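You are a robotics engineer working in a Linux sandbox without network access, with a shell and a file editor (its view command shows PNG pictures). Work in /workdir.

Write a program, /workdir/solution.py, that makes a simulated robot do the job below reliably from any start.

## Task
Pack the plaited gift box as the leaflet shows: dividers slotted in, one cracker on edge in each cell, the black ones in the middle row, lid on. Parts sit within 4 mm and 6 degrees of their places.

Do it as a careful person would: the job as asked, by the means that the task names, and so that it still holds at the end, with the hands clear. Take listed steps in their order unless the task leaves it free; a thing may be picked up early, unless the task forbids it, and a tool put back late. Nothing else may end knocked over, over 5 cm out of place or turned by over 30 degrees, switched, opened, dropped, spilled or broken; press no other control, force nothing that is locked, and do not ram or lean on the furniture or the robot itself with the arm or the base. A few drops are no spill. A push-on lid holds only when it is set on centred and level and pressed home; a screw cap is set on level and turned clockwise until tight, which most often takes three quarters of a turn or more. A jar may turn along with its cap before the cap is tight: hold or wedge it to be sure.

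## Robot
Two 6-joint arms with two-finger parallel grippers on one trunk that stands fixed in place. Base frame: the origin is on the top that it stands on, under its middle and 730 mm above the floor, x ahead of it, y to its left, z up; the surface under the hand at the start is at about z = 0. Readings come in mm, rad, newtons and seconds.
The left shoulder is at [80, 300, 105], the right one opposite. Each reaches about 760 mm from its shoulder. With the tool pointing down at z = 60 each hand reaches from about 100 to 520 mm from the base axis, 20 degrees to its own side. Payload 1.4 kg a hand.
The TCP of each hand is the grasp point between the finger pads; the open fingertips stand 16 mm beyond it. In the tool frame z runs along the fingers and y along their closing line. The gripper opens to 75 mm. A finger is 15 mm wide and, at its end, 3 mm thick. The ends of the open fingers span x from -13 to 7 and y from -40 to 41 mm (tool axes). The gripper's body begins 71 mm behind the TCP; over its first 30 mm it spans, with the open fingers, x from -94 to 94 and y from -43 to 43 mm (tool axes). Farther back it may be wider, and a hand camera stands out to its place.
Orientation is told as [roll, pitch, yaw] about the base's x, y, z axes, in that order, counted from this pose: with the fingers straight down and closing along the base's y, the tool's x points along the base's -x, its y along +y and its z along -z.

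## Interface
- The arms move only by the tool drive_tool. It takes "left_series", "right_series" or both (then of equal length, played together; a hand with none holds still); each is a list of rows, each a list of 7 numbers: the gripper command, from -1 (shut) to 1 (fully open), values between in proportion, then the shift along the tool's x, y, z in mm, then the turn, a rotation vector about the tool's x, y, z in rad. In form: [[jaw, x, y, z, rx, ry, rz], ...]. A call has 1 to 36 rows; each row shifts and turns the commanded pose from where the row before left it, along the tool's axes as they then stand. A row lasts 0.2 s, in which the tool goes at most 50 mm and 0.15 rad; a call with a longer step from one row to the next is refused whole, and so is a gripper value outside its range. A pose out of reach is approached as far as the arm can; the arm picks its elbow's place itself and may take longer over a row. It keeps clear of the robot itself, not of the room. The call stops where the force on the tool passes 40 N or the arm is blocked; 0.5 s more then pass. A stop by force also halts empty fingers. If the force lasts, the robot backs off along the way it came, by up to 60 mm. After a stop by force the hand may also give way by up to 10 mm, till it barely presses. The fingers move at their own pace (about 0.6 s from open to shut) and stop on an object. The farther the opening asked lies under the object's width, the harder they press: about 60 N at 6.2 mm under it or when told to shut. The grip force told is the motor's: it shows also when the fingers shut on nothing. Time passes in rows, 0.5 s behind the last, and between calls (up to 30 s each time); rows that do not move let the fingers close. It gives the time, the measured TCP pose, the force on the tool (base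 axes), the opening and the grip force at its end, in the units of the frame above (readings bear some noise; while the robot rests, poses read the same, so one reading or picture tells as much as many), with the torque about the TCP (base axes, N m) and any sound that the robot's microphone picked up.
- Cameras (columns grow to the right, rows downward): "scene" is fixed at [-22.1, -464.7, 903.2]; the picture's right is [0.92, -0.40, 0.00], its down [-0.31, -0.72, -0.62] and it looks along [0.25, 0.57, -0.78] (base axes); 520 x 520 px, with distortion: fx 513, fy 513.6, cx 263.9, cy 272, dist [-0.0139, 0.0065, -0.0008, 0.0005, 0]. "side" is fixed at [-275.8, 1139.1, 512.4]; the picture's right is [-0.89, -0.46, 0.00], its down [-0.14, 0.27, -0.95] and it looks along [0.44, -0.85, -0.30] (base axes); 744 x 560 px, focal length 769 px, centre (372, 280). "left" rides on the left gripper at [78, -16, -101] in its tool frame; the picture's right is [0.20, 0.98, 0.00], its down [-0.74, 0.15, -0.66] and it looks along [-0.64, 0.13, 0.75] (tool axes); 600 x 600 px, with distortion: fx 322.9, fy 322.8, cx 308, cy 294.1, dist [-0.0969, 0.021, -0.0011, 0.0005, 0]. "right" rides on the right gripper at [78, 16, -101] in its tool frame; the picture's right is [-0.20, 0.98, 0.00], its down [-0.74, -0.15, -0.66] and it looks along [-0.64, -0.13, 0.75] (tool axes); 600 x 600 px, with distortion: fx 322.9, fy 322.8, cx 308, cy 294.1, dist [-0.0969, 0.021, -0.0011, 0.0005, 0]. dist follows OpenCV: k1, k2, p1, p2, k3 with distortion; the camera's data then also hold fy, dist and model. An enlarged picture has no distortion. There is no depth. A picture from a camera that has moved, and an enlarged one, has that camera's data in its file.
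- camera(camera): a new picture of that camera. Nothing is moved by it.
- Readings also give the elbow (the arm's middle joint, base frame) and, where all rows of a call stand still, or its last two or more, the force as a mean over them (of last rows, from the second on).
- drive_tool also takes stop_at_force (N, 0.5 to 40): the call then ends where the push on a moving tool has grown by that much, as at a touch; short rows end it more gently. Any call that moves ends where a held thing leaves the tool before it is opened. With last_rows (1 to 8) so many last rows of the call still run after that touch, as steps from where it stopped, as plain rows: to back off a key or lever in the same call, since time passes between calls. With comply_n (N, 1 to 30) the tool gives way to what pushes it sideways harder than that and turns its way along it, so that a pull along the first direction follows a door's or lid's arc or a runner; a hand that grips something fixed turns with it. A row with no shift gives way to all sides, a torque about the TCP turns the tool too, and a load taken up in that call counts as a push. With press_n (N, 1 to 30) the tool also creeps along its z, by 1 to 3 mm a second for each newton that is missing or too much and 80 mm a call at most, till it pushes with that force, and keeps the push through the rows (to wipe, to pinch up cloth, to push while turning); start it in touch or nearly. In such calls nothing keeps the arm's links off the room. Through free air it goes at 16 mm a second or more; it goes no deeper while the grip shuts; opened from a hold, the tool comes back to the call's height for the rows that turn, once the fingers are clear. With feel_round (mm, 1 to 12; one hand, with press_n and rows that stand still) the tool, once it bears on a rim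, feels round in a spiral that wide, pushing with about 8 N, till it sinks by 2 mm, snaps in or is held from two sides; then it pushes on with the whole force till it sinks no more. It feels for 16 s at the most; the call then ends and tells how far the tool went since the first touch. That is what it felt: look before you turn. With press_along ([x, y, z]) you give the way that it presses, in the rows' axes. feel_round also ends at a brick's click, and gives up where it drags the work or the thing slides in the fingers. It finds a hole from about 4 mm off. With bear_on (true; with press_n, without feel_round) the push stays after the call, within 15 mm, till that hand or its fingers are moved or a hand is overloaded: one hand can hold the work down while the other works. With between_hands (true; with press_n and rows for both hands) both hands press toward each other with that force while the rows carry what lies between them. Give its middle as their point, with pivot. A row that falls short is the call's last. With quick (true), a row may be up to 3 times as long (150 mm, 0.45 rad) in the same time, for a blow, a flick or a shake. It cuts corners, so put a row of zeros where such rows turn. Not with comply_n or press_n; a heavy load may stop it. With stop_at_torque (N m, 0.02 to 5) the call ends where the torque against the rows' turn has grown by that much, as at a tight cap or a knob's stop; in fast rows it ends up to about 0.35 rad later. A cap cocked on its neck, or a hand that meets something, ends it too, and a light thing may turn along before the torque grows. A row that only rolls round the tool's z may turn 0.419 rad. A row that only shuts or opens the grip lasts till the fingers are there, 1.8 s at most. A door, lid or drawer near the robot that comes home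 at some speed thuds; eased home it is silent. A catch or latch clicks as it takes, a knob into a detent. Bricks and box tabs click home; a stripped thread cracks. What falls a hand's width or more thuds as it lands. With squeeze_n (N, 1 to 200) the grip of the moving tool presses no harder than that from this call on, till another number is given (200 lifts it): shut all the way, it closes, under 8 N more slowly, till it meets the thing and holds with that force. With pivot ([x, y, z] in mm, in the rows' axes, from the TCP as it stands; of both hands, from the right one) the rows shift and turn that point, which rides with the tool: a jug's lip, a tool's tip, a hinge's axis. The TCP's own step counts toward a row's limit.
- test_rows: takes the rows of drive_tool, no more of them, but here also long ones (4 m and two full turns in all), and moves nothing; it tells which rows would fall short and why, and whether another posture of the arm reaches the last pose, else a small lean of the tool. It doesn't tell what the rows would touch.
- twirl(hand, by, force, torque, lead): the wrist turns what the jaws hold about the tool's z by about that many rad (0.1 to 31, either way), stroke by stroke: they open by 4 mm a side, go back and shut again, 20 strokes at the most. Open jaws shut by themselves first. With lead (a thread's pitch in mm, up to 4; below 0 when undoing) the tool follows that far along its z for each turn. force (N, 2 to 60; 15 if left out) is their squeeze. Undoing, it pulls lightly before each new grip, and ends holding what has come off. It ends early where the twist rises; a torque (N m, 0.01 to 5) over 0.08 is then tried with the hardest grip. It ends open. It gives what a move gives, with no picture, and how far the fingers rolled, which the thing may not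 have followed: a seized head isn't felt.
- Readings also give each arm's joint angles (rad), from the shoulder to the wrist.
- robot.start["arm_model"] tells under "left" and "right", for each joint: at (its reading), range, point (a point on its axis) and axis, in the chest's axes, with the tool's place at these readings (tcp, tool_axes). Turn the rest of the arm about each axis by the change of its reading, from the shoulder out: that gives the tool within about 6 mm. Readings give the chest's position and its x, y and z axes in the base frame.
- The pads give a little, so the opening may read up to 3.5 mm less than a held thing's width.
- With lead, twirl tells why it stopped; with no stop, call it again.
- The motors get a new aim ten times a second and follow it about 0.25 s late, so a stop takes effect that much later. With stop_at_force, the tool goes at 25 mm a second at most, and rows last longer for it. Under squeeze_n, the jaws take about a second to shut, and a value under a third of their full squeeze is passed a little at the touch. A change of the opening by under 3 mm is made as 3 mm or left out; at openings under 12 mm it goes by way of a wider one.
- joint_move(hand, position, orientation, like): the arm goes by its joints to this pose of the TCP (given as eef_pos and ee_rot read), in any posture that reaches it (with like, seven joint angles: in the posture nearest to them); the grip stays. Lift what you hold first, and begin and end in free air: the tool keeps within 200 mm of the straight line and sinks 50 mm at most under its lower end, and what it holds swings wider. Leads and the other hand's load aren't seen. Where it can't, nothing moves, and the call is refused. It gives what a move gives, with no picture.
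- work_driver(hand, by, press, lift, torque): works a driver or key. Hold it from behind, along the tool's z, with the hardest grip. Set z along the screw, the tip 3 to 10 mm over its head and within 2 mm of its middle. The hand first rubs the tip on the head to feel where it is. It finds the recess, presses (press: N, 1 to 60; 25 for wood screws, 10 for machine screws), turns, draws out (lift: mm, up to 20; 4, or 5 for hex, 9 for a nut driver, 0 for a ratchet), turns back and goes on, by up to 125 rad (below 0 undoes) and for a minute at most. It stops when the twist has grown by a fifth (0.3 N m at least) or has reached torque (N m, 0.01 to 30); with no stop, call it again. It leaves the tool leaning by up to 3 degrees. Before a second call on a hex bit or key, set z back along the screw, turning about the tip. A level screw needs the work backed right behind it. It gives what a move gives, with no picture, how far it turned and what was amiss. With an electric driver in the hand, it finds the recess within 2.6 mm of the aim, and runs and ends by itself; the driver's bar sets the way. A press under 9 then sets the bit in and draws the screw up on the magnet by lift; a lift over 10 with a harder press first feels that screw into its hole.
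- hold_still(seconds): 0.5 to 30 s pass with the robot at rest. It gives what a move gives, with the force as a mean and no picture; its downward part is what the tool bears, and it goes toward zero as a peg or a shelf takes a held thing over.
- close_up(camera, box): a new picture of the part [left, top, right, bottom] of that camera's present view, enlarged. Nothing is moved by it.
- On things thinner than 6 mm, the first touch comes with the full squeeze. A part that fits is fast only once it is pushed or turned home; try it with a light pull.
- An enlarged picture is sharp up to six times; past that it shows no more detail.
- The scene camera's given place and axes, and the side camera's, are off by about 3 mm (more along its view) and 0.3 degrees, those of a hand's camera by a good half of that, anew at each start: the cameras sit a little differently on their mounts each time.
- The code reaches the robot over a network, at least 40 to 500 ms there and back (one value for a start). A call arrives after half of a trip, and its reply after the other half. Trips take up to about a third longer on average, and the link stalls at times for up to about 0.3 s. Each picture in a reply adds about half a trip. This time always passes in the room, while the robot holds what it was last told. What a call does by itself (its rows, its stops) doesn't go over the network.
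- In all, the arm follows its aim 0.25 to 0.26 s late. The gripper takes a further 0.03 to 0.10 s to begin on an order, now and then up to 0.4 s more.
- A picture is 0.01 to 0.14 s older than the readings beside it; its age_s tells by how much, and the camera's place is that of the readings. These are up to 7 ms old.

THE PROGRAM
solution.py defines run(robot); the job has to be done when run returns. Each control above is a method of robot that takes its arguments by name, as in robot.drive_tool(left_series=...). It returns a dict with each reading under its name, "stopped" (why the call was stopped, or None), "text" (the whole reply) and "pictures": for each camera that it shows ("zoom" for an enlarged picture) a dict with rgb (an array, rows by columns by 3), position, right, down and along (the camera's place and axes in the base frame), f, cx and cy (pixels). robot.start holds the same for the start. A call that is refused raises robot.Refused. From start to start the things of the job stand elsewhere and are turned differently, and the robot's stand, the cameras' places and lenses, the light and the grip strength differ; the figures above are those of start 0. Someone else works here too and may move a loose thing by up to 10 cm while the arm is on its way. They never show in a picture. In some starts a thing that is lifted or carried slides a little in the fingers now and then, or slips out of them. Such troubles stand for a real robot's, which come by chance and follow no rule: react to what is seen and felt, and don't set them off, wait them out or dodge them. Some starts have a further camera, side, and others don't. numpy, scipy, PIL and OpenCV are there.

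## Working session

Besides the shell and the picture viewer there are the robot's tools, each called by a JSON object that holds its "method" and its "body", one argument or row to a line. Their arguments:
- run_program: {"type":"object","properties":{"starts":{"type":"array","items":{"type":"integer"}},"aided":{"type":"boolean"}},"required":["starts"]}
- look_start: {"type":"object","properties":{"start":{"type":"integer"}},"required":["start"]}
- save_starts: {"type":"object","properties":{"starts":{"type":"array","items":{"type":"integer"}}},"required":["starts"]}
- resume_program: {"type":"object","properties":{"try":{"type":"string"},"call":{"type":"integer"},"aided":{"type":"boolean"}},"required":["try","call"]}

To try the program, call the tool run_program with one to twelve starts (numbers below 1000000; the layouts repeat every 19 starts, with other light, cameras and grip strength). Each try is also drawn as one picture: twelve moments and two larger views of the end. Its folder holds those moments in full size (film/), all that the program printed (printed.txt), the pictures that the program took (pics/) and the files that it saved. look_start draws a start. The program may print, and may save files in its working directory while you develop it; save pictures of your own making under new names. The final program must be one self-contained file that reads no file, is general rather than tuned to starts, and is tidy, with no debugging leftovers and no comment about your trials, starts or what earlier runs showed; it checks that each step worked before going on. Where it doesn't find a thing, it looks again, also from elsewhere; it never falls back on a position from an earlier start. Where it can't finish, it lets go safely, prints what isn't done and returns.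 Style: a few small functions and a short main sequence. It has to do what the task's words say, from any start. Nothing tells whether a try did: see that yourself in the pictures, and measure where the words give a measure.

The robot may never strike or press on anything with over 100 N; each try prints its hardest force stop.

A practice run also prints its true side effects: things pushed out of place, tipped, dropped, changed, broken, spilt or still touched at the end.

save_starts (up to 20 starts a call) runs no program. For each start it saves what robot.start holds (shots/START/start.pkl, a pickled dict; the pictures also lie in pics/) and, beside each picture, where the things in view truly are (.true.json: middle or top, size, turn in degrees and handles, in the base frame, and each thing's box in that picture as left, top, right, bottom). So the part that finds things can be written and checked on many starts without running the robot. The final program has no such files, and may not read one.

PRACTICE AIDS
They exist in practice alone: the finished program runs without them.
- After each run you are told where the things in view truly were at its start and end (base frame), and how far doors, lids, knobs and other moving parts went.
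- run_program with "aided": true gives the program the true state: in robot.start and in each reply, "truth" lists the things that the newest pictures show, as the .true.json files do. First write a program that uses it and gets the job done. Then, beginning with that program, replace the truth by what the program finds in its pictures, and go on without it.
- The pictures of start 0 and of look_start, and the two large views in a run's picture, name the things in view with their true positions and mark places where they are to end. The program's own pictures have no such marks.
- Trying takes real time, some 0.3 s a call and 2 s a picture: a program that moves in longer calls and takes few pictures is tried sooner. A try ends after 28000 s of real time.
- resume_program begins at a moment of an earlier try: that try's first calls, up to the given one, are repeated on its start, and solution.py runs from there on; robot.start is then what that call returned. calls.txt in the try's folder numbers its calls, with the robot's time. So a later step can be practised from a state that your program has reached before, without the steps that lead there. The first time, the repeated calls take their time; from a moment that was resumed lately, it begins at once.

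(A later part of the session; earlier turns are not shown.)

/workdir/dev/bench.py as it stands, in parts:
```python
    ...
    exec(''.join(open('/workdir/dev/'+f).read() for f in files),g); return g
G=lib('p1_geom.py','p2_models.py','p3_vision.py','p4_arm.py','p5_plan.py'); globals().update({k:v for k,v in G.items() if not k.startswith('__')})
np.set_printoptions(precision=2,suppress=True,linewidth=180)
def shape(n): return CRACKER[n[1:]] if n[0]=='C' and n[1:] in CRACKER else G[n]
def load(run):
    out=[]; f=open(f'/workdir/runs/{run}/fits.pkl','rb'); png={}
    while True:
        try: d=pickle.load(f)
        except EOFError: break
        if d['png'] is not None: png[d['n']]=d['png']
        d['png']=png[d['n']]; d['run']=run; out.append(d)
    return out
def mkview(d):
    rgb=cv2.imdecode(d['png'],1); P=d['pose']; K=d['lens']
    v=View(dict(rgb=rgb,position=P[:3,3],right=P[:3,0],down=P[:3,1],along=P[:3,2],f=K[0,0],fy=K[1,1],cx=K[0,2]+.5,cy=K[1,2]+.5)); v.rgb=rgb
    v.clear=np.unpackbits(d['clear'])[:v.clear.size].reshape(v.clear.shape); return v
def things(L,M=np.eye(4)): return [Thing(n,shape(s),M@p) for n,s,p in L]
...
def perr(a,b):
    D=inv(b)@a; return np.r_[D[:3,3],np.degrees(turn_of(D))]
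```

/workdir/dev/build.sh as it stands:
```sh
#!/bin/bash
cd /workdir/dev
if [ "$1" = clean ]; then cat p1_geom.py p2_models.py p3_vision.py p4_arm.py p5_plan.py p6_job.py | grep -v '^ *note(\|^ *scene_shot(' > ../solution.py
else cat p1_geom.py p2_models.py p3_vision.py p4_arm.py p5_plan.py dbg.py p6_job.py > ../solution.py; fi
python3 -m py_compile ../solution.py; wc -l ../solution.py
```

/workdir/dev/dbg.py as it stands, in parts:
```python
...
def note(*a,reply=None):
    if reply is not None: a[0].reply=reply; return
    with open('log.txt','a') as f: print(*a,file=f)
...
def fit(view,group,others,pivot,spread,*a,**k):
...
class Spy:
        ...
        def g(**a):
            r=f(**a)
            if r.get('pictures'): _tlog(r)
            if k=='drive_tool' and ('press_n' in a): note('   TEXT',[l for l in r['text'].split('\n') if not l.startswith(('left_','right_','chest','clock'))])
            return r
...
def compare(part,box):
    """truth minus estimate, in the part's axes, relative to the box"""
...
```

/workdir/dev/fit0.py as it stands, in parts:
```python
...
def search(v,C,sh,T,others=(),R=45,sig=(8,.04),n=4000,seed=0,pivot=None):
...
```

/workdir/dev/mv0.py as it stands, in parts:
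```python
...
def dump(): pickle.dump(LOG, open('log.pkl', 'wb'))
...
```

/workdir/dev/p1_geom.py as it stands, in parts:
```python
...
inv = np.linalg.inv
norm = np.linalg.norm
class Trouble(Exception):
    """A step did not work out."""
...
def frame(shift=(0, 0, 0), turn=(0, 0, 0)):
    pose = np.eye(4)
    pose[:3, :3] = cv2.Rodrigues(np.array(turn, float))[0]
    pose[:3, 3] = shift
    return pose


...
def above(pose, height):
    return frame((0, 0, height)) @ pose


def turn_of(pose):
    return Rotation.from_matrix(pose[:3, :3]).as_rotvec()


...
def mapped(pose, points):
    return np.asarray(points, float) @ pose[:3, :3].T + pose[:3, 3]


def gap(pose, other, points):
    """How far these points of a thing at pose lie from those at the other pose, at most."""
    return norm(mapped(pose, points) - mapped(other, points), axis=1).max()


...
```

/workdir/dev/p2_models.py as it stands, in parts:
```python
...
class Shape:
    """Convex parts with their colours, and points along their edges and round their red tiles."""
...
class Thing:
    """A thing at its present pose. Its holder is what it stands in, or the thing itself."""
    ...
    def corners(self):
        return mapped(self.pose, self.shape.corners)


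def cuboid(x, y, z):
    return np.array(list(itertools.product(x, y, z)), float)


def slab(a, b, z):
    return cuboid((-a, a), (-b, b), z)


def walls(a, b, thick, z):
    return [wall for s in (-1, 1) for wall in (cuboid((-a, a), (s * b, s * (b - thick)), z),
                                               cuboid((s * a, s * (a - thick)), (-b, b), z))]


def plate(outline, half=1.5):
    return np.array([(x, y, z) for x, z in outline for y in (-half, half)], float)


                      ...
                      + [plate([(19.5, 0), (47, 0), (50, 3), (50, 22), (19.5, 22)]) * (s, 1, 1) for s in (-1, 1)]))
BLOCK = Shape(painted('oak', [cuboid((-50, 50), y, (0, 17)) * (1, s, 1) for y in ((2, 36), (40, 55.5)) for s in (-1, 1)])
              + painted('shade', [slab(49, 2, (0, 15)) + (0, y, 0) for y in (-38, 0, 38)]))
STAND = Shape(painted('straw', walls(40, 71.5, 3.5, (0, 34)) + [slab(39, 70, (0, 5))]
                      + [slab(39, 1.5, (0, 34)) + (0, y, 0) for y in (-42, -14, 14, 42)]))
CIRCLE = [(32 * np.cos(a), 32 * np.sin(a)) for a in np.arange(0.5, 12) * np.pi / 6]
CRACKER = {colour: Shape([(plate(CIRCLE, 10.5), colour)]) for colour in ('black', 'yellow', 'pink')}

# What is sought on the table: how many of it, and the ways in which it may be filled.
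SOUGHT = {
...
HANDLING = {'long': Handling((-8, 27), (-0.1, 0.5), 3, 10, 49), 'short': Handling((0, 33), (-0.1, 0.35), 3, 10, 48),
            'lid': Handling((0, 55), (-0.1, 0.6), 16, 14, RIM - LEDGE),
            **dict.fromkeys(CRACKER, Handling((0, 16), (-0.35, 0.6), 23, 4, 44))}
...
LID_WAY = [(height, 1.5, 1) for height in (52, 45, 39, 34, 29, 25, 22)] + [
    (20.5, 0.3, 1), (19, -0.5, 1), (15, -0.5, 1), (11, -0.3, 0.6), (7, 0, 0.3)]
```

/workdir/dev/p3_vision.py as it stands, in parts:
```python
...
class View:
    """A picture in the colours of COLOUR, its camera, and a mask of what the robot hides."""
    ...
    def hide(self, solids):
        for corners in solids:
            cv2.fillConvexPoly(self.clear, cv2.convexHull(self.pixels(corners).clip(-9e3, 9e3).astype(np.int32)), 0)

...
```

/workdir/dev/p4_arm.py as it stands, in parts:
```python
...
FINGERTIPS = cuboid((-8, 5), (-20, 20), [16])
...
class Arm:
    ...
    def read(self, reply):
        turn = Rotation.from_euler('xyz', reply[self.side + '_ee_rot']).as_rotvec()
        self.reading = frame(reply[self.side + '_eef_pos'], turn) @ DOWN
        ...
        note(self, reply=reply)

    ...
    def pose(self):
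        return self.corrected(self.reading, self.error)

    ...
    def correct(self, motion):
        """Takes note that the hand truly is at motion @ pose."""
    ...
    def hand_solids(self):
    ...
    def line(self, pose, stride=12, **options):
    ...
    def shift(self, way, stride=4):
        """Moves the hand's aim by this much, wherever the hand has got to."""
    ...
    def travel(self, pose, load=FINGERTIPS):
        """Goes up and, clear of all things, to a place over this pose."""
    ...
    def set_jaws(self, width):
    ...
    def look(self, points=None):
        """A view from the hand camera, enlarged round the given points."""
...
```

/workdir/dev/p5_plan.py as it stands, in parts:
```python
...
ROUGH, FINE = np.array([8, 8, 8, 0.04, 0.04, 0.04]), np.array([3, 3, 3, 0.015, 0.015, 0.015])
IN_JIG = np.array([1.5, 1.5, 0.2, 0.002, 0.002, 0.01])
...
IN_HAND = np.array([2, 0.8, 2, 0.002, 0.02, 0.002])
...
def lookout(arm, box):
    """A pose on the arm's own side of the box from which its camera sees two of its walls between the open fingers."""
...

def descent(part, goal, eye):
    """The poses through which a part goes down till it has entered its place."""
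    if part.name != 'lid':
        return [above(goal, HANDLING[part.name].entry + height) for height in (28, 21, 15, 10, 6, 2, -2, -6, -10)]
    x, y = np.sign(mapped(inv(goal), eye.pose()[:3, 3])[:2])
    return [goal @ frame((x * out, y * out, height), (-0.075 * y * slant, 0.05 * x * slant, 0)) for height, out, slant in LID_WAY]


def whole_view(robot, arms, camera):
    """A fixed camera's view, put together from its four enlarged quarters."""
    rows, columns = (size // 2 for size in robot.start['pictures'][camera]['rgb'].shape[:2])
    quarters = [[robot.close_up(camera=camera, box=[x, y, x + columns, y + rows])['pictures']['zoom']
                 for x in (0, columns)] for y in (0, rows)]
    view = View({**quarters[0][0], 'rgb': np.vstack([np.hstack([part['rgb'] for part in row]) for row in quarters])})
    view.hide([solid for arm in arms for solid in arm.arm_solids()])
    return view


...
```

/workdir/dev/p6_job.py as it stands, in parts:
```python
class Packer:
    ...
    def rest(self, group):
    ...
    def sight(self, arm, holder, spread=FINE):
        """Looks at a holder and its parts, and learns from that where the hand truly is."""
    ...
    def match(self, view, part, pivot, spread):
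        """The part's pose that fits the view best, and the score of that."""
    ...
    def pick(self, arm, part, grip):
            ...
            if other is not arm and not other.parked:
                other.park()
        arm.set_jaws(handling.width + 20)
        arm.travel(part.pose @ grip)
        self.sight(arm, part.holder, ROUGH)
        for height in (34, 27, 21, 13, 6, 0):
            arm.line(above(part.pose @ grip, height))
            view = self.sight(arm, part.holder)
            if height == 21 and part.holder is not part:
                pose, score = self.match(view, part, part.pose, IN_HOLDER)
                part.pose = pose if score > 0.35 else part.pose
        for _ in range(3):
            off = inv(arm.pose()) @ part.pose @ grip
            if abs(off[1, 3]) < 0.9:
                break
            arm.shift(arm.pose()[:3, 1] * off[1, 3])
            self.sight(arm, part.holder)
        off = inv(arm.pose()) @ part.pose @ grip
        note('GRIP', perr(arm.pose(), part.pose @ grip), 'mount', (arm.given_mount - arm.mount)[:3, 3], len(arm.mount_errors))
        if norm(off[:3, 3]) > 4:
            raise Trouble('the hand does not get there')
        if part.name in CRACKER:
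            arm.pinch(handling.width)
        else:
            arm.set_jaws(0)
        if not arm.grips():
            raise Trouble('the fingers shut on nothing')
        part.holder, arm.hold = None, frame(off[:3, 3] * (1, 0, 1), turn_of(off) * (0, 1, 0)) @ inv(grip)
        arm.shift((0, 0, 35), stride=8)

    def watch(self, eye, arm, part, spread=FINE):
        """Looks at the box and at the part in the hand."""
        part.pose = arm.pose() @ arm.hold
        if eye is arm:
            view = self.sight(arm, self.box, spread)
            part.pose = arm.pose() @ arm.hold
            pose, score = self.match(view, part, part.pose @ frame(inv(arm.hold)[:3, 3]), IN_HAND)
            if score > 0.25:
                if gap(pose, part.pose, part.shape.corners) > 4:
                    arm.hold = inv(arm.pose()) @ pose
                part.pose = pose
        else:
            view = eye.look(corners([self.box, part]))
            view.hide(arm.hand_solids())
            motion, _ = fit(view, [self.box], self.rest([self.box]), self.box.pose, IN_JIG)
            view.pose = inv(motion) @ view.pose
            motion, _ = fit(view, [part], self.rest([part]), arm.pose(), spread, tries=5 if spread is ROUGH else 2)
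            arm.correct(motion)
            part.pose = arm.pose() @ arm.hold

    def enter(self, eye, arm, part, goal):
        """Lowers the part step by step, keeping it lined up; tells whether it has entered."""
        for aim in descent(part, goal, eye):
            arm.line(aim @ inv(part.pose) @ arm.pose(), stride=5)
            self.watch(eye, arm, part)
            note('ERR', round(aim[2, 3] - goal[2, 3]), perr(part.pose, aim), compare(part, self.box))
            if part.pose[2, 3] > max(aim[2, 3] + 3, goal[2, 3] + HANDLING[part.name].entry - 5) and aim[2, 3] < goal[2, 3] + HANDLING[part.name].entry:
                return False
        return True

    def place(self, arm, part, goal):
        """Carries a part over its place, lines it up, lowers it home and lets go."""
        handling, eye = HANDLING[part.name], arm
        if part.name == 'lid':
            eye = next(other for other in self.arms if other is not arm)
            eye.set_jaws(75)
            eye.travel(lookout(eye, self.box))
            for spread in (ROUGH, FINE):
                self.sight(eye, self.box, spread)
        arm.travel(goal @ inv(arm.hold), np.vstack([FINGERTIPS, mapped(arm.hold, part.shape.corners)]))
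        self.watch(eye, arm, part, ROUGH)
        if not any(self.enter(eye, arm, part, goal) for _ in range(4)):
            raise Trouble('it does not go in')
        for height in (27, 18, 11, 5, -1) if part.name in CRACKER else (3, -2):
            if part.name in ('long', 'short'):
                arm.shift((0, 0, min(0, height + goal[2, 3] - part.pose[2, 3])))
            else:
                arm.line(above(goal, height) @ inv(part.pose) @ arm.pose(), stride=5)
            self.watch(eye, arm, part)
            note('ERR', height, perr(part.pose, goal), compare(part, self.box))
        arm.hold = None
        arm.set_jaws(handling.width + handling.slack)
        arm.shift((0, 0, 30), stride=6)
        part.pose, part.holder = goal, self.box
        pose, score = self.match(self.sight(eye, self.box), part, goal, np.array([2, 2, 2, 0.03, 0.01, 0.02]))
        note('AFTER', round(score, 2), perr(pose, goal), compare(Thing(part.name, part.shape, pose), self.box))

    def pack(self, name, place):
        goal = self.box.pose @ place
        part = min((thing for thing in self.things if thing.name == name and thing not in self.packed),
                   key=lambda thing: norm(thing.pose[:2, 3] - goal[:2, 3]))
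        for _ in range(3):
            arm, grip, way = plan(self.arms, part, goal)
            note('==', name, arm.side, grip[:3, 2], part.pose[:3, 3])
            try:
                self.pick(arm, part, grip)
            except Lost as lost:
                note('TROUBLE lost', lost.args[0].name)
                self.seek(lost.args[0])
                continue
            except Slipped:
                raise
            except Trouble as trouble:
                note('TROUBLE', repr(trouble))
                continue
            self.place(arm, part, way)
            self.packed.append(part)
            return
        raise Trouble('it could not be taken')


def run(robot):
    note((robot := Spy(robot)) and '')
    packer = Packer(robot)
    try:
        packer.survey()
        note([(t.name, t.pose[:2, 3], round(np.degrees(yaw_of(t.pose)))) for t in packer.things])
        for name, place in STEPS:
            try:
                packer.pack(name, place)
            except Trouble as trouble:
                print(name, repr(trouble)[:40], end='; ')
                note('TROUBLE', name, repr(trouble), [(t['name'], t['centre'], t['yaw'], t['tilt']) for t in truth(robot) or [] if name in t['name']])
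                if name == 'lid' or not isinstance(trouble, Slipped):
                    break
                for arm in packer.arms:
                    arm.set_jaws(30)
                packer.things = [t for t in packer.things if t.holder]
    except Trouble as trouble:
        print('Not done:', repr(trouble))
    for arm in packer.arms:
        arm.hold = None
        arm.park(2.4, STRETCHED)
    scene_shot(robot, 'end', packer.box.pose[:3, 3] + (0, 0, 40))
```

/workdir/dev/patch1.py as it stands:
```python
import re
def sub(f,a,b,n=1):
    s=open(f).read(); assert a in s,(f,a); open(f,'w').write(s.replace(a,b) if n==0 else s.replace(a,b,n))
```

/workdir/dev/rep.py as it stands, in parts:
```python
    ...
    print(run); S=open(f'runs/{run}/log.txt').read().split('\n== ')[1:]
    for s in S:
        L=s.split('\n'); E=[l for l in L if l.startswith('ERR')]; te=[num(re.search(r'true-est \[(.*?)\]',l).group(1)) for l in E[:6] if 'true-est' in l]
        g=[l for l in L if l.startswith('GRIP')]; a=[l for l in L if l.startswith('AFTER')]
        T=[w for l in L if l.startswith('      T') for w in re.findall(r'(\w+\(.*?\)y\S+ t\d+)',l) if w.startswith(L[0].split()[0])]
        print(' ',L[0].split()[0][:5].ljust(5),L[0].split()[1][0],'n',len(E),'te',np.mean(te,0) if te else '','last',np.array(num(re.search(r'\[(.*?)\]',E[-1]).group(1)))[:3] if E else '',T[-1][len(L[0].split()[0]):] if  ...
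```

```bash
cd /workdir/dev; cat > /tmp/p.py <<'E'
from patch1 import sub
sub('p2_models.py',"cuboid((-50, 50), y, (0, 17)) * (1, s, 1) for y in ((2, 36), (40, 55.5))","cuboid((-50, 50), y, (0, 16.2)) * (1, s, 1) for y in ((2, 36), (40, 55))")
sub('p2_models.py',"slab(49, 2, (0, 15))","slab(49, 2, (0, 14))")
sub('p2_models.py',"walls(40, 71.5, 3.5, (0, 34))","walls(39.8, 72, 3.9, (0, 34.3))")
sub('p2_models.py',"slab(39, 1.5, (0, 34))","slab(39, 1.5, (0, 34.3))")
E
PYTHONPATH=. python3 /tmp/p.py; cat > t20.py <<'E'
from bench import *
import re,copy, multiprocessing as mp
cv2.setNumThreads(1)
num=lambda s:np.array([float(x) for x in s.split()])
def gather():
    V=[]
    for run in ['025_start%d'%s for s in (1,4,5,7,9)]+['021_start%d'%s for s in (1,4,5,7,8,9)]:
        D=load(run); n=None
        for l in open(f'/workdir/runs/{run}/log.txt'):
            m=re.match(r'   fit (\d+) (\w+)',l)
            if m: n,name=int(m.group(1)),m.group(2)
            m=re.match(r'AFTER \S+ \[(.*?)\] true-est \[(.*?)\]',l)
            if m and name in CRACKER:
                d=[d for d in D if d['n']==n][-1]; v=mkview(d); o=things(d['others']); g=things(d['group'])[0]
                box=[t for t in o if t.name=='box']
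                if run<'025':
                    grp=box+[t for t in o if t.name in('long','short')]; M,_=fit(v,grp,[t for t in o if t not in grp]+[g],frame(v.pose[:3,3]),FINE); v.pose=inv(M)@v.pose
                V.append(dict(v=v,name=name,pose=g.pose,o=[(t.name,t.pose) for t in o],true=num(m.group(1))[:3]+num(m.group(2)),run=run,n=n))
    return V
if not os.path.exists('/tmp/cr.pkl'):
    V=gather()
    for x in V: v=x.pop('v'); x.update(rgb=v.rgb,vp=v.pose,lens=v.lens,clear=v.clear)
    pickle.dump(V,open('/tmp/cr.pkl','wb'))
V=pickle.load(open('/tmp/cr.pkl','rb'))
def mkv(x,k):
    P=x['vp']; K=x['lens']; rgb=cv2.resize(x['rgb'],None,fx=1/k,fy=1/k,interpolation=cv2.INTER_AREA); k=x['rgb'].shape[0]/rgb.shape[0]
    v=View(dict(rgb=rgb,position=P[:3,3],right=P[:3,0],down=P[:3,1],along=P[:3,2],f=K[0,0]/k,fy=K[1,1]/k,cx=(K[0,2]+.5)/k,cy=(K[1,2]+.5)/k)); v.rgb=rgb
    v.clear=cv2.resize(x['clear'],rgb.shape[1::-1],interpolation=cv2.INTER_NEAREST); return v
def cr(colour,R,h,R2,h2):
    c=lambda r:[(r*np.cos(a),r*np.sin(a)) for a in np.arange(.5,16)*np.pi/8]
    return Shape([(np.vstack([plate(c(R),h),plate(c(R2),h2)]),colour)])
def one(a):
    i,mmpx,sh,blur=a; x=V[i]; dist=norm(x['vp'][:3,3]-x['pose'][:3,3]); v=mkv(x,max(1,mmpx*x['lens'][0,0]/dist)); S={c:cr(c,*sh) for c in CRACKER}
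    o=[Thing(n,S.get(n) or G[n.upper()],p) for n,p in x['o']]; t=Thing(x['name'],S[x['name']],x['pose'])
    M,sc=fit(v,[t],o,t.pose,np.array([3,3,.01,1e-4,1e-4,.01]),blur=blur); return np.r_[perr(M@t.pose,t.pose)[:2]-x['true'][:2],sc]
if __name__=='__main__':
    pool=mp.Pool(2); print(len(V),'true sd',np.std([x['true'] for x in V],0)); names=np.array([x['name'] for x in V])
    for a in eval(sys.argv[1]):
        R=np.array(pool.map(one,[(i,*a) for i in range(len(V))])); print(a,'mean',R.mean(0),'sd',R.std(0)[:2],'max',abs(R).max(0)[:2],'x sd by colour',np.array([R[names==c,0].std() for c in CRACKER]),flush=True)
E
export OMP_NUM_THREADS=1 OPENBLAS_NUM_THREADS=1; python3 t20.py "[(m,sh,b) for m,b in ((.1,3),(.7,1.5),(1.2,1.5),(1.8,1)) for sh in ((32,10.4,31.9,10.5),(32.5,6,28.5,10.5),(31,7,27,10.5))]"
```

```text
63 true sd [1.86 1.22 0.35]
(0.1, (32, 10.4, 31.9, 10.5), 3) mean [-0.31  0.15  0.32] sd [2.99 1.44] max [7.34 4.24] x sd by colour [2.4  2.47 3.86]
(0.1, (32.5, 6, 28.5, 10.5), 3) mean [0.38 0.65 0.28] sd [1.95 1.41] max [5.78 4.34] x sd by colour [1.69 1.59 2.44]
(0.1, (31, 7, 27, 10.5), 3) mean [0.06 0.96 0.27] sd [2.29 1.68] max [7.44 5.83] x sd by colour [1.58 2.57 2.35]
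(0.7, (32, 10.4, 31.9, 10.5), 1.5) mean [-0.15  0.15  0.32] sd [2.92 1.54] max [7.37 4.9 ] x sd by colour [2.77 2.04 3.69]
(0.7, (32.5, 6, 28.5, 10.5), 1.5) mean [0.29 0.41 0.28] sd [1.81 1.96] max [5.59 6.78] x sd by colour [1.43 1.56 2.28]
(0.7, (31, 7, 27, 10.5), 1.5) mean [-0.21  0.61  0.28] sd [1.75 2.08] max [6.57 6.81] x sd by colour [1.1  1.63 2.22]
(1.2, (32, 10.4, 31.9, 10.5), 1.5) mean [-0.05 -0.02  0.39] sd [3.19 1.71] max [7.04 5.54] x sd by colour [3.28 2.01 3.91]
(1.2, (32.5, 6, 28.5, 10.5), 1.5) mean [0.05 0.19 0.36] sd [1.75 2.08] max [5.37 6.31] x sd by colour [1.34 1.43 2.28]
(1.2, (31, 7, 27, 10.5), 1.5) mean [0.09 0.42 0.35] sd [1.83 2.2 ] max [5.72 6.29] x sd by colour [1.17 1.63 2.4 ]
(1.8, (32, 10.4, 31.9, 10.5), 1) mean [-0.1  -0.25  0.39] sd [3.3  1.79] max [7.94 5.31] x sd by colour [3.31 2.16 4.11]
(1.8, (32.5, 6, 28.5, 10.5), 1) mean [0.01 0.06 0.37] sd [1.98 2.01] max [5.3  5.41] x sd by colour [1.62 1.7  2.5 ]
(1.8, (31, 7, 27, 10.5), 1) mean [0.19 0.39 0.36] sd [1.9  2.22] max [5.72 5.49] x sd by colour [1.2  1.77 2.46]
```

```bash
cd /workdir/dev
cat > /tmp/p.py <<'E'
from patch1 import sub
sub('p2_models.py',"(11, -0.3, 0.6), (7, 0, 0.3)]","(11, -0.3, 0.6), (8, 0, 0.2), (5, 0, 0)]\n# Where a part is tried again, along and across its place, when it does not go in.\nOFFSETS = [(0, 0), (0, 0), (2, 0), (-2, 0), (1, 1.5), (-1, -1.5), (-1, 1.5), (1, -1.5), (3.5, 0), (-3.5, 0)]")
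sub('p2_models.py',"""CIRCLE = [(32 * np.cos(a), 32 * np.sin(a)) for a in np.arange(0.5, 12) * np.pi / 6]
CRACKER = {colour: Shape([(plate(CIRCLE, 10.5), colour)])""","""CIRCLE = np.array([(np.cos(a), np.sin(a)) for a in np.arange(0.5, 12) * np.pi / 6])
CRACKER = {colour: Shape([(np.vstack([plate(33 * CIRCLE, 6), plate(29 * CIRCLE, 10.5)]), colour)])""")
s=open('p5_plan.py').read(); a=s.index('def descent'); b=s.index('def whole_view')
s=s[:a]+'''def descent(part, goal, eye):
    """The poses through which a part is steered down: till it has entered its place, a cracker to the floor."""
    if part.name == 'lid':
        x, y = np.sign(mapped(inv(goal), eye.pose()[:3, 3])[:2])
        return [goal @ frame((x * out, y * out, height), (-0.075 * y * slant, 0.05 * x * slant, 0)) for height, out, slant in LID_WAY]
    heights = HANDLING[part.name].entry + np.array([28, 21, 15, 10, 6, 2, -2, -6, -10])
    return [above(goal, height) for height in (*heights, *((27, 20, 14, 9, 4, 0) if part.name in CRACKER else ()))]


'''+s[b:]
open('p5_plan.py','w').write(s)
sub('p6_job.py',"""            if height == 21 and part.holder is not part:""","""            if height == 21 and part.name in DIVIDERS:""")
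sub('p2_models.py',"for colour in ('black', 'yellow', 'pink')}\n","for colour in ('black', 'yellow', 'pink')}\nDIVIDERS = ('long', 'short')\n")
sub('p6_job.py',"""        part.holder, arm.hold = None, frame(off[:3, 3] * (1, 0, 1), turn_of(off) * (0, 1, 0)) @ inv(grip)
""","""        off = inv(arm.pose()) @ part.pose @ grip
        part.holder, arm.hold = None, frame(off[:3, 3] * (1, 0, 1), turn_of(off) * (0, 1, 0)) @ inv(grip)
""")
s=open('p6_job.py').read(); a=s.index('    def watch'); b=s.index('    def pack(')
s=s[:a]+'''    def watch(self, eye, arm, part, spread=FINE):
        """Looks at the box and at the part in the hand."""
        part.pose = arm.pose() @ arm.hold
        if eye is arm:
            view = self.sight(arm, self.box, spread)
        else:
            view = eye.look(corners([self.box, part]))
            view.hide(arm.hand_solids())
            view.pose = inv(fit(view, [self.box], self.rest([self.box]), self.box.pose, IN_JIG)[0]) @ view.pose
            arm.correct(fit(view, [part], self.rest([part]), arm.pose(), spread, tries=5 if spread is ROUGH else 2)[0])
        part.pose = arm.pose() @ arm.hold
        note('OPEN', compare(part, self.box))
        if part.name in DIVIDERS:
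            pose, score = self.match(view, part, part.pose @ frame(inv(arm.hold)[:3, 3]), IN_HAND)
            if score > 0.25:
                if gap(pose, part.pose, part.shape.corners) > 4:
                    arm.hold = inv(arm.pose()) @ pose
                part.pose = pose

    def lower(self, eye, arm, part, goal, offset):
        """Lowers the part step by step, keeping it lined up; tells whether it has got home."""
        entry = HANDLING[part.name].entry
        for aim in descent(part, goal, eye):
            height = aim[2, 3] - goal[2, 3]
            aim = aim @ frame((*offset, 0)) if height > entry - 15 else aim
            arm.line(aim @ inv(part.pose) @ arm.pose(), stride=5)
            self.watch(eye, arm, part)
            note('ERR', round(height), perr(part.pose, aim), compare(part, self.box))
            if 3 < height < entry and part.pose[2, 3] - aim[2, 3] > (3 if height > entry - 5 else 5):
                return False
        if part.name in CRACKER:
            return norm((part.pose - goal)[:2, 3]) < 1.5
        for height in (height - 8 for height in np.arange(height, 6, -8)):
            arm.shift((0, 0, min(0, max(height, -2) + goal[2, 3] - part.pose[2, 3])))
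            self.watch(eye, arm, part)
            note('ERR', round(height), perr(part.pose, goal), compare(part, self.box))
            if part.pose[2, 3] - goal[2, 3] > max(height, 0) + 6:
                return False
        return True

    def place(self, arm, part, goal):
        """Carries a part over its place, lines it up, lowers it home and lets go."""
        handling, eye = HANDLING[part.name], arm
        if part.name == 'lid':
            eye = next(other for other in self.arms if other is not arm)
            eye.set_jaws(75)
            eye.travel(lookout(eye, self.box))
            for spread in (ROUGH, FINE):
                self.sight(eye, self.box, spread)
        arm.travel(goal @ inv(arm.hold), np.vstack([FINGERTIPS, mapped(arm.hold, part.shape.corners)]))
        self.watch(eye, arm, part, ROUGH)
        for offset in OFFSETS:
            if self.lower(eye, arm, part, goal, offset):
                break
            note('AGAIN')
            arm.shift((0, 0, goal[2, 3] + handling.entry + 30 - part.pose[2, 3]), stride=6)
            self.watch(eye, arm, part)
        else:
            raise Trouble('it does not go in')
        arm.hold = None
        arm.set_jaws(handling.width + handling.slack)
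        arm.shift((0, 0, 30), stride=6)
        part.pose, part.holder = goal, self.box
        pose, score = self.match(self.sight(eye, self.box), part, goal, np.array([2, 2, 2, 0.03, 0.01, 0.02]))
        note('AFTER', round(score, 2), perr(pose, goal), compare(Thing(part.name, part.shape, pose), self.box))

'''+s[b:]
s=s.replace("for height in (height - 8 for height in np.arange(height, 6, -8)):","for height in np.linspace(height, -2, round(height / 8) + 2)[1:]:").replace("max(height, -2) + goal","height + goal")
a=s.index("                print(name, repr(trouble)[:40]"); b=s.index("    except Trouble as trouble:\n        print('Not")
s=s[:a]+'''                arm = next(arm for arm in packer.arms if not arm.parked)
                print(name, repr(trouble)[:40], arm.pose()[:3, 3].round(), end='; ')
                note('TROUBLE', name, repr(trouble))
                break
'''+s[b:]
open('p6_job.py','w').write(s)
sub('rep.py',"""    for s in S:
        L=s.split('\\n');""","""    for s in S:
        L=s.split('\\n'); ol=[num(re.search(r'true-est \\[(.*?)\\]',l).group(1)) for l in L if l.startswith('OPEN') and 'true-est' in l][1:7];""")
sub('rep.py',"""'te',np.mean(te,0) if te else '',""","""'open',np.mean(ol,0) if ol else '',*(['te',np.mean(te,0)] if te and L[0][:4] in('long','shor') else []),""")
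E
PYTHONPATH=. python3 /tmp/p.py && ./build.sh; cat > res.py <<'E'
"""result of tries from the truth in printed/summary files"""
import sys,glob,os
for d in sorted(glob.glob(f'/workdir/runs/{sys.argv[1]}_*')): print(os.listdir(d)[:0],[f for f in os.listdir(d) if not f.startswith('v')]); break
E
python3 res.py 025
```

```text
936 ../solution.py
[] ['log.txt', 'film', 'calls.txt', 'end.png', 'solution.py', 'fits.pkl', 'printed.txt', 'pics', 'film.png']
```

```bash
cd /workdir/dev; wc -l p*.py dbg.py; cat build.sh; cat p1_geom.py p2_models.py
```

```text
   73 p1_geom.py
  128 p2_models.py
  185 p3_vision.py
  190 p4_arm.py
   68 p5_plan.py
  207 p6_job.py
    3 patch1.py
   85 dbg.py
  939 total
#!/bin/bash
cd /workdir/dev
if [ "$1" = clean ]; then cat p1_geom.py p2_models.py p3_vision.py p4_arm.py p5_plan.py p6_job.py | grep -v '^ *note(\|^ *scene_shot(' > ../solution.py
else cat p1_geom.py p2_models.py p3_vision.py p4_arm.py p5_plan.py dbg.py p6_job.py > ../solution.py; fi
python3 -m py_compile ../solution.py; wc -l ../solution.py
"""Packs the plaited gift box: long dividers, short divider, black, yellow and pink crackers, lid.

Every thing has a small model of coloured convex parts. The scene camera finds the things; the hand
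camera fits the same models before each grip and while a part is lowered, because the arm's own
readings are too rough for the slots. Lengths are in mm, angles in rad, poses are 4 x 4 matrices.
"""
import collections
import itertools

import cv2
import numpy as np
from scipy.ndimage import gaussian_filter1d
from scipy.spatial import ConvexHull
from scipy.spatial.transform import Rotation

inv = np.linalg.inv
norm = np.linalg.norm


class Trouble(Exception):
    """A step did not work out."""


class Lost(Trouble):
    """The thing given as its argument is not where it was last seen."""


class Slipped(Trouble):
    """The part has left the fingers."""


# ---------------------------------------------------------------- poses

def frame(shift=(0, 0, 0), turn=(0, 0, 0)):
    pose = np.eye(4)
    pose[:3, :3] = cv2.Rodrigues(np.array(turn, float))[0]
    pose[:3, 3] = shift
    return pose


def upright(shift, yaw):
    return frame(shift, (0, 0, yaw))


def above(pose, height):
    return frame((0, 0, height)) @ pose


def turn_of(pose):
    return Rotation.from_matrix(pose[:3, :3]).as_rotvec()


def yaw_of(pose):
    return np.arctan2(pose[1, 0], pose[0, 0])


def levelled(pose, height=0.0):
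    return upright((*pose[:2, 3], height), yaw_of(pose))


def mapped(pose, points):
    return np.asarray(points, float) @ pose[:3, :3].T + pose[:3, 3]


def gap(pose, other, points):
    """How far these points of a thing at pose lie from those at the other pose, at most."""
    return norm(mapped(pose, points) - mapped(other, points), axis=1).max()


HALF_TURN = upright((0, 0, 0), np.pi)
DOWN = frame(turn=(0, np.pi, 0))


# ---------------------------------------------------------------- models of the things

# Colours are log(red / green), log(green / blue) and a quarter of log(green).
COLOUR = {name: np.array(value) for name, value in dict(
    table=(0.25, 0.22, 1.12), straw=(0.14, 0.42, 1.28), red=(0.85, 0.20, 1.02), cream=(0.05, 0.11, 1.30),
    brown=(0.42, 0.45, 1.18), oak=(0.30, 0.36, 1.13), black=(0.35, 0.03, 0.95), yellow=(0.15, 0.55, 1.30),
    pink=(0.50, 0.12, 1.25), grey=(0.02, 0.0, 1.03), shade=(0.30, 0.30, 0.85)).items()}


class Shape:
    """Convex parts with their colours, and points along their edges and round their red tiles."""

    def __init__(self, parts, tiles=()):
        self.corners = np.vstack([corners for corners, _ in parts])
        self.parts, edges = [], []
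        for corners, colour in parts:
            hull = ConvexHull(corners)
            planes = hull.equations.round(5) + 0.0
            self.parts.append((np.unique(planes, axis=0).astype(np.float32), COLOUR[colour]))
            edges += [(*corners[np.intersect1d(hull.simplices[i], hull.simplices[j])], np.zeros(3))
                      for i, row in enumerate(hull.neighbors) for j in row
                      if j > i and planes[i, :3] @ planes[j, :3] < 0.99]
        edges += [(tile[i - 1], tile[i], (tile[i - 2] - tile[i - 1]) / 2) for tile in tiles for i in range(4)]
        marks = []
        for a, b, inward in edges:
            count = max(3, int(norm(b - a) / 3))
            marks += [(a + (b - a) * (i + 0.5) / count, (b - a) / norm(b - a), inward) for i in range(count)]
        self.points, self.tangents, self.inward = np.array(marks).transpose(1, 0, 2)


class Thing:
    """A thing at its present pose. Its holder is what it stands in, or the thing itself."""

    def __init__(self, name, shape, pose):
        self.name, self.shape, self.pose, self.holder = name, shape, pose, self

    def corners(self):
        return mapped(self.pose, self.shape.corners)


def cuboid(x, y, z):
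    return np.array(list(itertools.product(x, y, z)), float)


def slab(a, b, z):
    return cuboid((-a, a), (-b, b), z)


def walls(a, b, thick, z):
    return [wall for s in (-1, 1) for wall in (cuboid((-a, a), (s * b, s * (b - thick)), z),
                                               cuboid((s * a, s * (a - thick)), (-b, b), z))]


def plate(outline, half=1.5):
    return np.array([(x, y, z) for x, z in outline for y in (-half, half)], float)


def painted(colour, solids):
    return [(solid, colour) for solid in solids]


def red_tiles(corner, across, up, columns, rows, phase=1):
    """The whole red tiles of a twill panel: the third strip from each side; on walls only the level ones."""
    spans = [(i, j, 2, 1) for j in (2, rows - 3) for i in range(columns - 1) if (i - j) % 4 == phase]
    if rows > 8:
        spans = [span for span in spans if 2 < span[0] < columns - 4]
        spans += [(i, j, 1, 2) for i in (2, columns - 3) for j in range(3, rows - 4) if (i - j + 1) % 4 == phase]
    steps = np.array([np.divide(across, columns), np.divide(up, rows)])
    return [corner + np.array([(i, j), (i + w, j), (i + w, j + h), (i, j + h)]) @ steps for i, j, w, h in spans]


def wall_tiles(a, b, thick, z, columns, inside=False):
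    """Red tiles on the outer or the inner faces of four walls."""
    x, y, up = (thick - a, thick - b, z[1] - z[0]) if inside else (a, b, z[1] - z[0])
    return [tile for s in (-1, 1) for tile in
            red_tiles((-a * s, -y * s, z[0]), (2 * a * s, 0, 0), (0, 0, up), columns[0], 8)
            + red_tiles((-x * s, (b - thick) * s, z[0]), (0, 2 * (thick - b) * s, 0), (0, 0, up), columns[1], 8)]


FLOOR, LEDGE, RIM, RADIUS = 9.5, 41.0, 58.0, 33.5
JIG = Shape(painted('oak', [slab(104.5, 76, (0, 6))] + [stop * (s, s, 1) for s in (-1, 1) for stop in (
    cuboid((-59, 59), (56, 75.5), (6, 18)), cuboid((84, 103), (-39.5, 39.5), (6, 18)))]))
BOX = Shape(painted('straw', walls(83, 55, 4, (6, RIM)) + walls(88, 60, 5, (LEDGE - 6, LEDGE)) + [slab(82, 54, (6, FLOOR))]),
            red_tiles((-83, -55, FLOOR), (166, 0, 0), (0, 110, 0), 28, 18, phase=3)
            + wall_tiles(83.25, 55.25, 4.25, (FLOOR, 57.3), (28, 17)) + wall_tiles(83, 55, 4, (FLOOR, 57.3), (28, 17), inside=True))
LID = Shape(painted('straw', [slab(87, 59, (0, 47)), slab(38.5, 8, (59, 71))]
                    + [cuboid((22 * s, 34 * s), (-6, 6), (47, 59)) for s in (-1, 1)]),
            red_tiles((-87, -59, 47.25), (174, 0, 0), (0, 118, 0), 29, 20) + wall_tiles(87.25, 59.25, 3.25, (-0.5, 43.5), (29, 19)))
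LONG = Shape(painted('cream', [plate([(2, 0), (75, 0), (78, 3), (78, 41), (75, 44), (5, 44), (2, 40)]) * (s, 1, 1)
                               for s in (-1, 1)] + [slab(2, 1.5, (0, 22))]))
SHORT = Shape(painted('brown', [plate([(-50, 22), (50, 22), (50, 41), (47, 44), (-47, 44), (-50, 41)]),
                                slab(15.5, 1.5, (0, 22))]
                      + [plate([(19.5, 0), (47, 0), (50, 3), (50, 22), (19.5, 22)]) * (s, 1, 1) for s in (-1, 1)]))
BLOCK = Shape(painted('oak', [cuboid((-50, 50), y, (0, 16.2)) * (1, s, 1) for y in ((2, 36), (40, 55)) for s in (-1, 1)])
              + painted('shade', [slab(49, 2, (0, 14)) + (0, y, 0) for y in (-38, 0, 38)]))
STAND = Shape(painted('straw', walls(39.8, 72, 3.9, (0, 34.3)) + [slab(39, 70, (0, 5))]
                      + [slab(39, 1.5, (0, 34.3)) + (0, y, 0) for y in (-42, -14, 14, 42)]))
CIRCLE = np.array([(np.cos(a), np.sin(a)) for a in np.arange(0.5, 12) * np.pi / 6])
CRACKER = {colour: Shape([(np.vstack([plate(33 * CIRCLE, 6), plate(29 * CIRCLE, 10.5)]), colour)]) for colour in ('black', 'yellow', 'pink')}
DIVIDERS = ('long', 'short')

# What is sought on the table: how many of it, and the ways in which it may be filled.
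SOUGHT = {
    'block': (1, [[('block', BLOCK, 0, 0), ('short', SHORT, -38, 5), ('long', LONG, 0, 5), ('long', LONG, 38, 5)]]),
    'stand': (2, [[('stand', STAND, 0, 0)] + [(colour, CRACKER[colour], y, 5 + RADIUS) for colour, y in zip(CRACKER, places)]
                  for places in ((-56, 0, 56), (0, 56, -56), (-56, 56, 0))]),
    'box': (1, [[('box', BOX, 0, 0), ('jig', JIG, 0, 0)]]),
    'lid': (1, [[('lid', LID, 0, 0)]])}

# The leaflet's steps: a part's name and its place in the box, whose y points away from the robot.
STEPS = ([('long', frame((0, y, FLOOR))) for y in (17.5, -17.5)] + [('short', upright((0, 0, FLOOR), np.pi / 2))]
         + [(colour, frame((x, y, FLOOR + RADIUS))) for colour, y in (('black', 0), ('yellow', 35), ('pink', -35))
            for x in (-40.25, 40.25)] + [('lid', frame((0, 0, LEDGE)))])

# How a part is handled: where the fingertips go (x, z), their least and greatest tilt, its width, the opening beyond
# its width to let go, and the height over its place at which it begins to enter.
Handling = collections.namedtuple('Handling', 'tips tilts width slack entry')
HANDLING = {'long': Handling((-8, 27), (-0.1, 0.5), 3, 10, 49), 'short': Handling((0, 33), (-0.1, 0.35), 3, 10, 48),
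            'lid': Handling((0, 55), (-0.1, 0.6), 16, 14, RIM - LEDGE),
            **dict.fromkeys(CRACKER, Handling((0, 16), (-0.35, 0.6), 23, 4, 44))}

# The lid goes on with one corner first: its height, how far it stands out at that corner, and its share of the slant.
LID_WAY = [(height, 1.5, 1) for height in (52, 45, 39, 34, 29, 25, 22)] + [
    (20.5, 0.3, 1), (19, -0.5, 1), (15, -0.5, 1), (11, -0.3, 0.6), (8, 0, 0.2), (5, 0, 0)]
# Where a part is tried again, along and across its place, when it does not go in.
OFFSETS = [(0, 0), (0, 0), (2, 0), (-2, 0), (1, 1.5), (-1, -1.5), (-1, 1.5), (1, -1.5), (3.5, 0), (-3.5, 0)]
```

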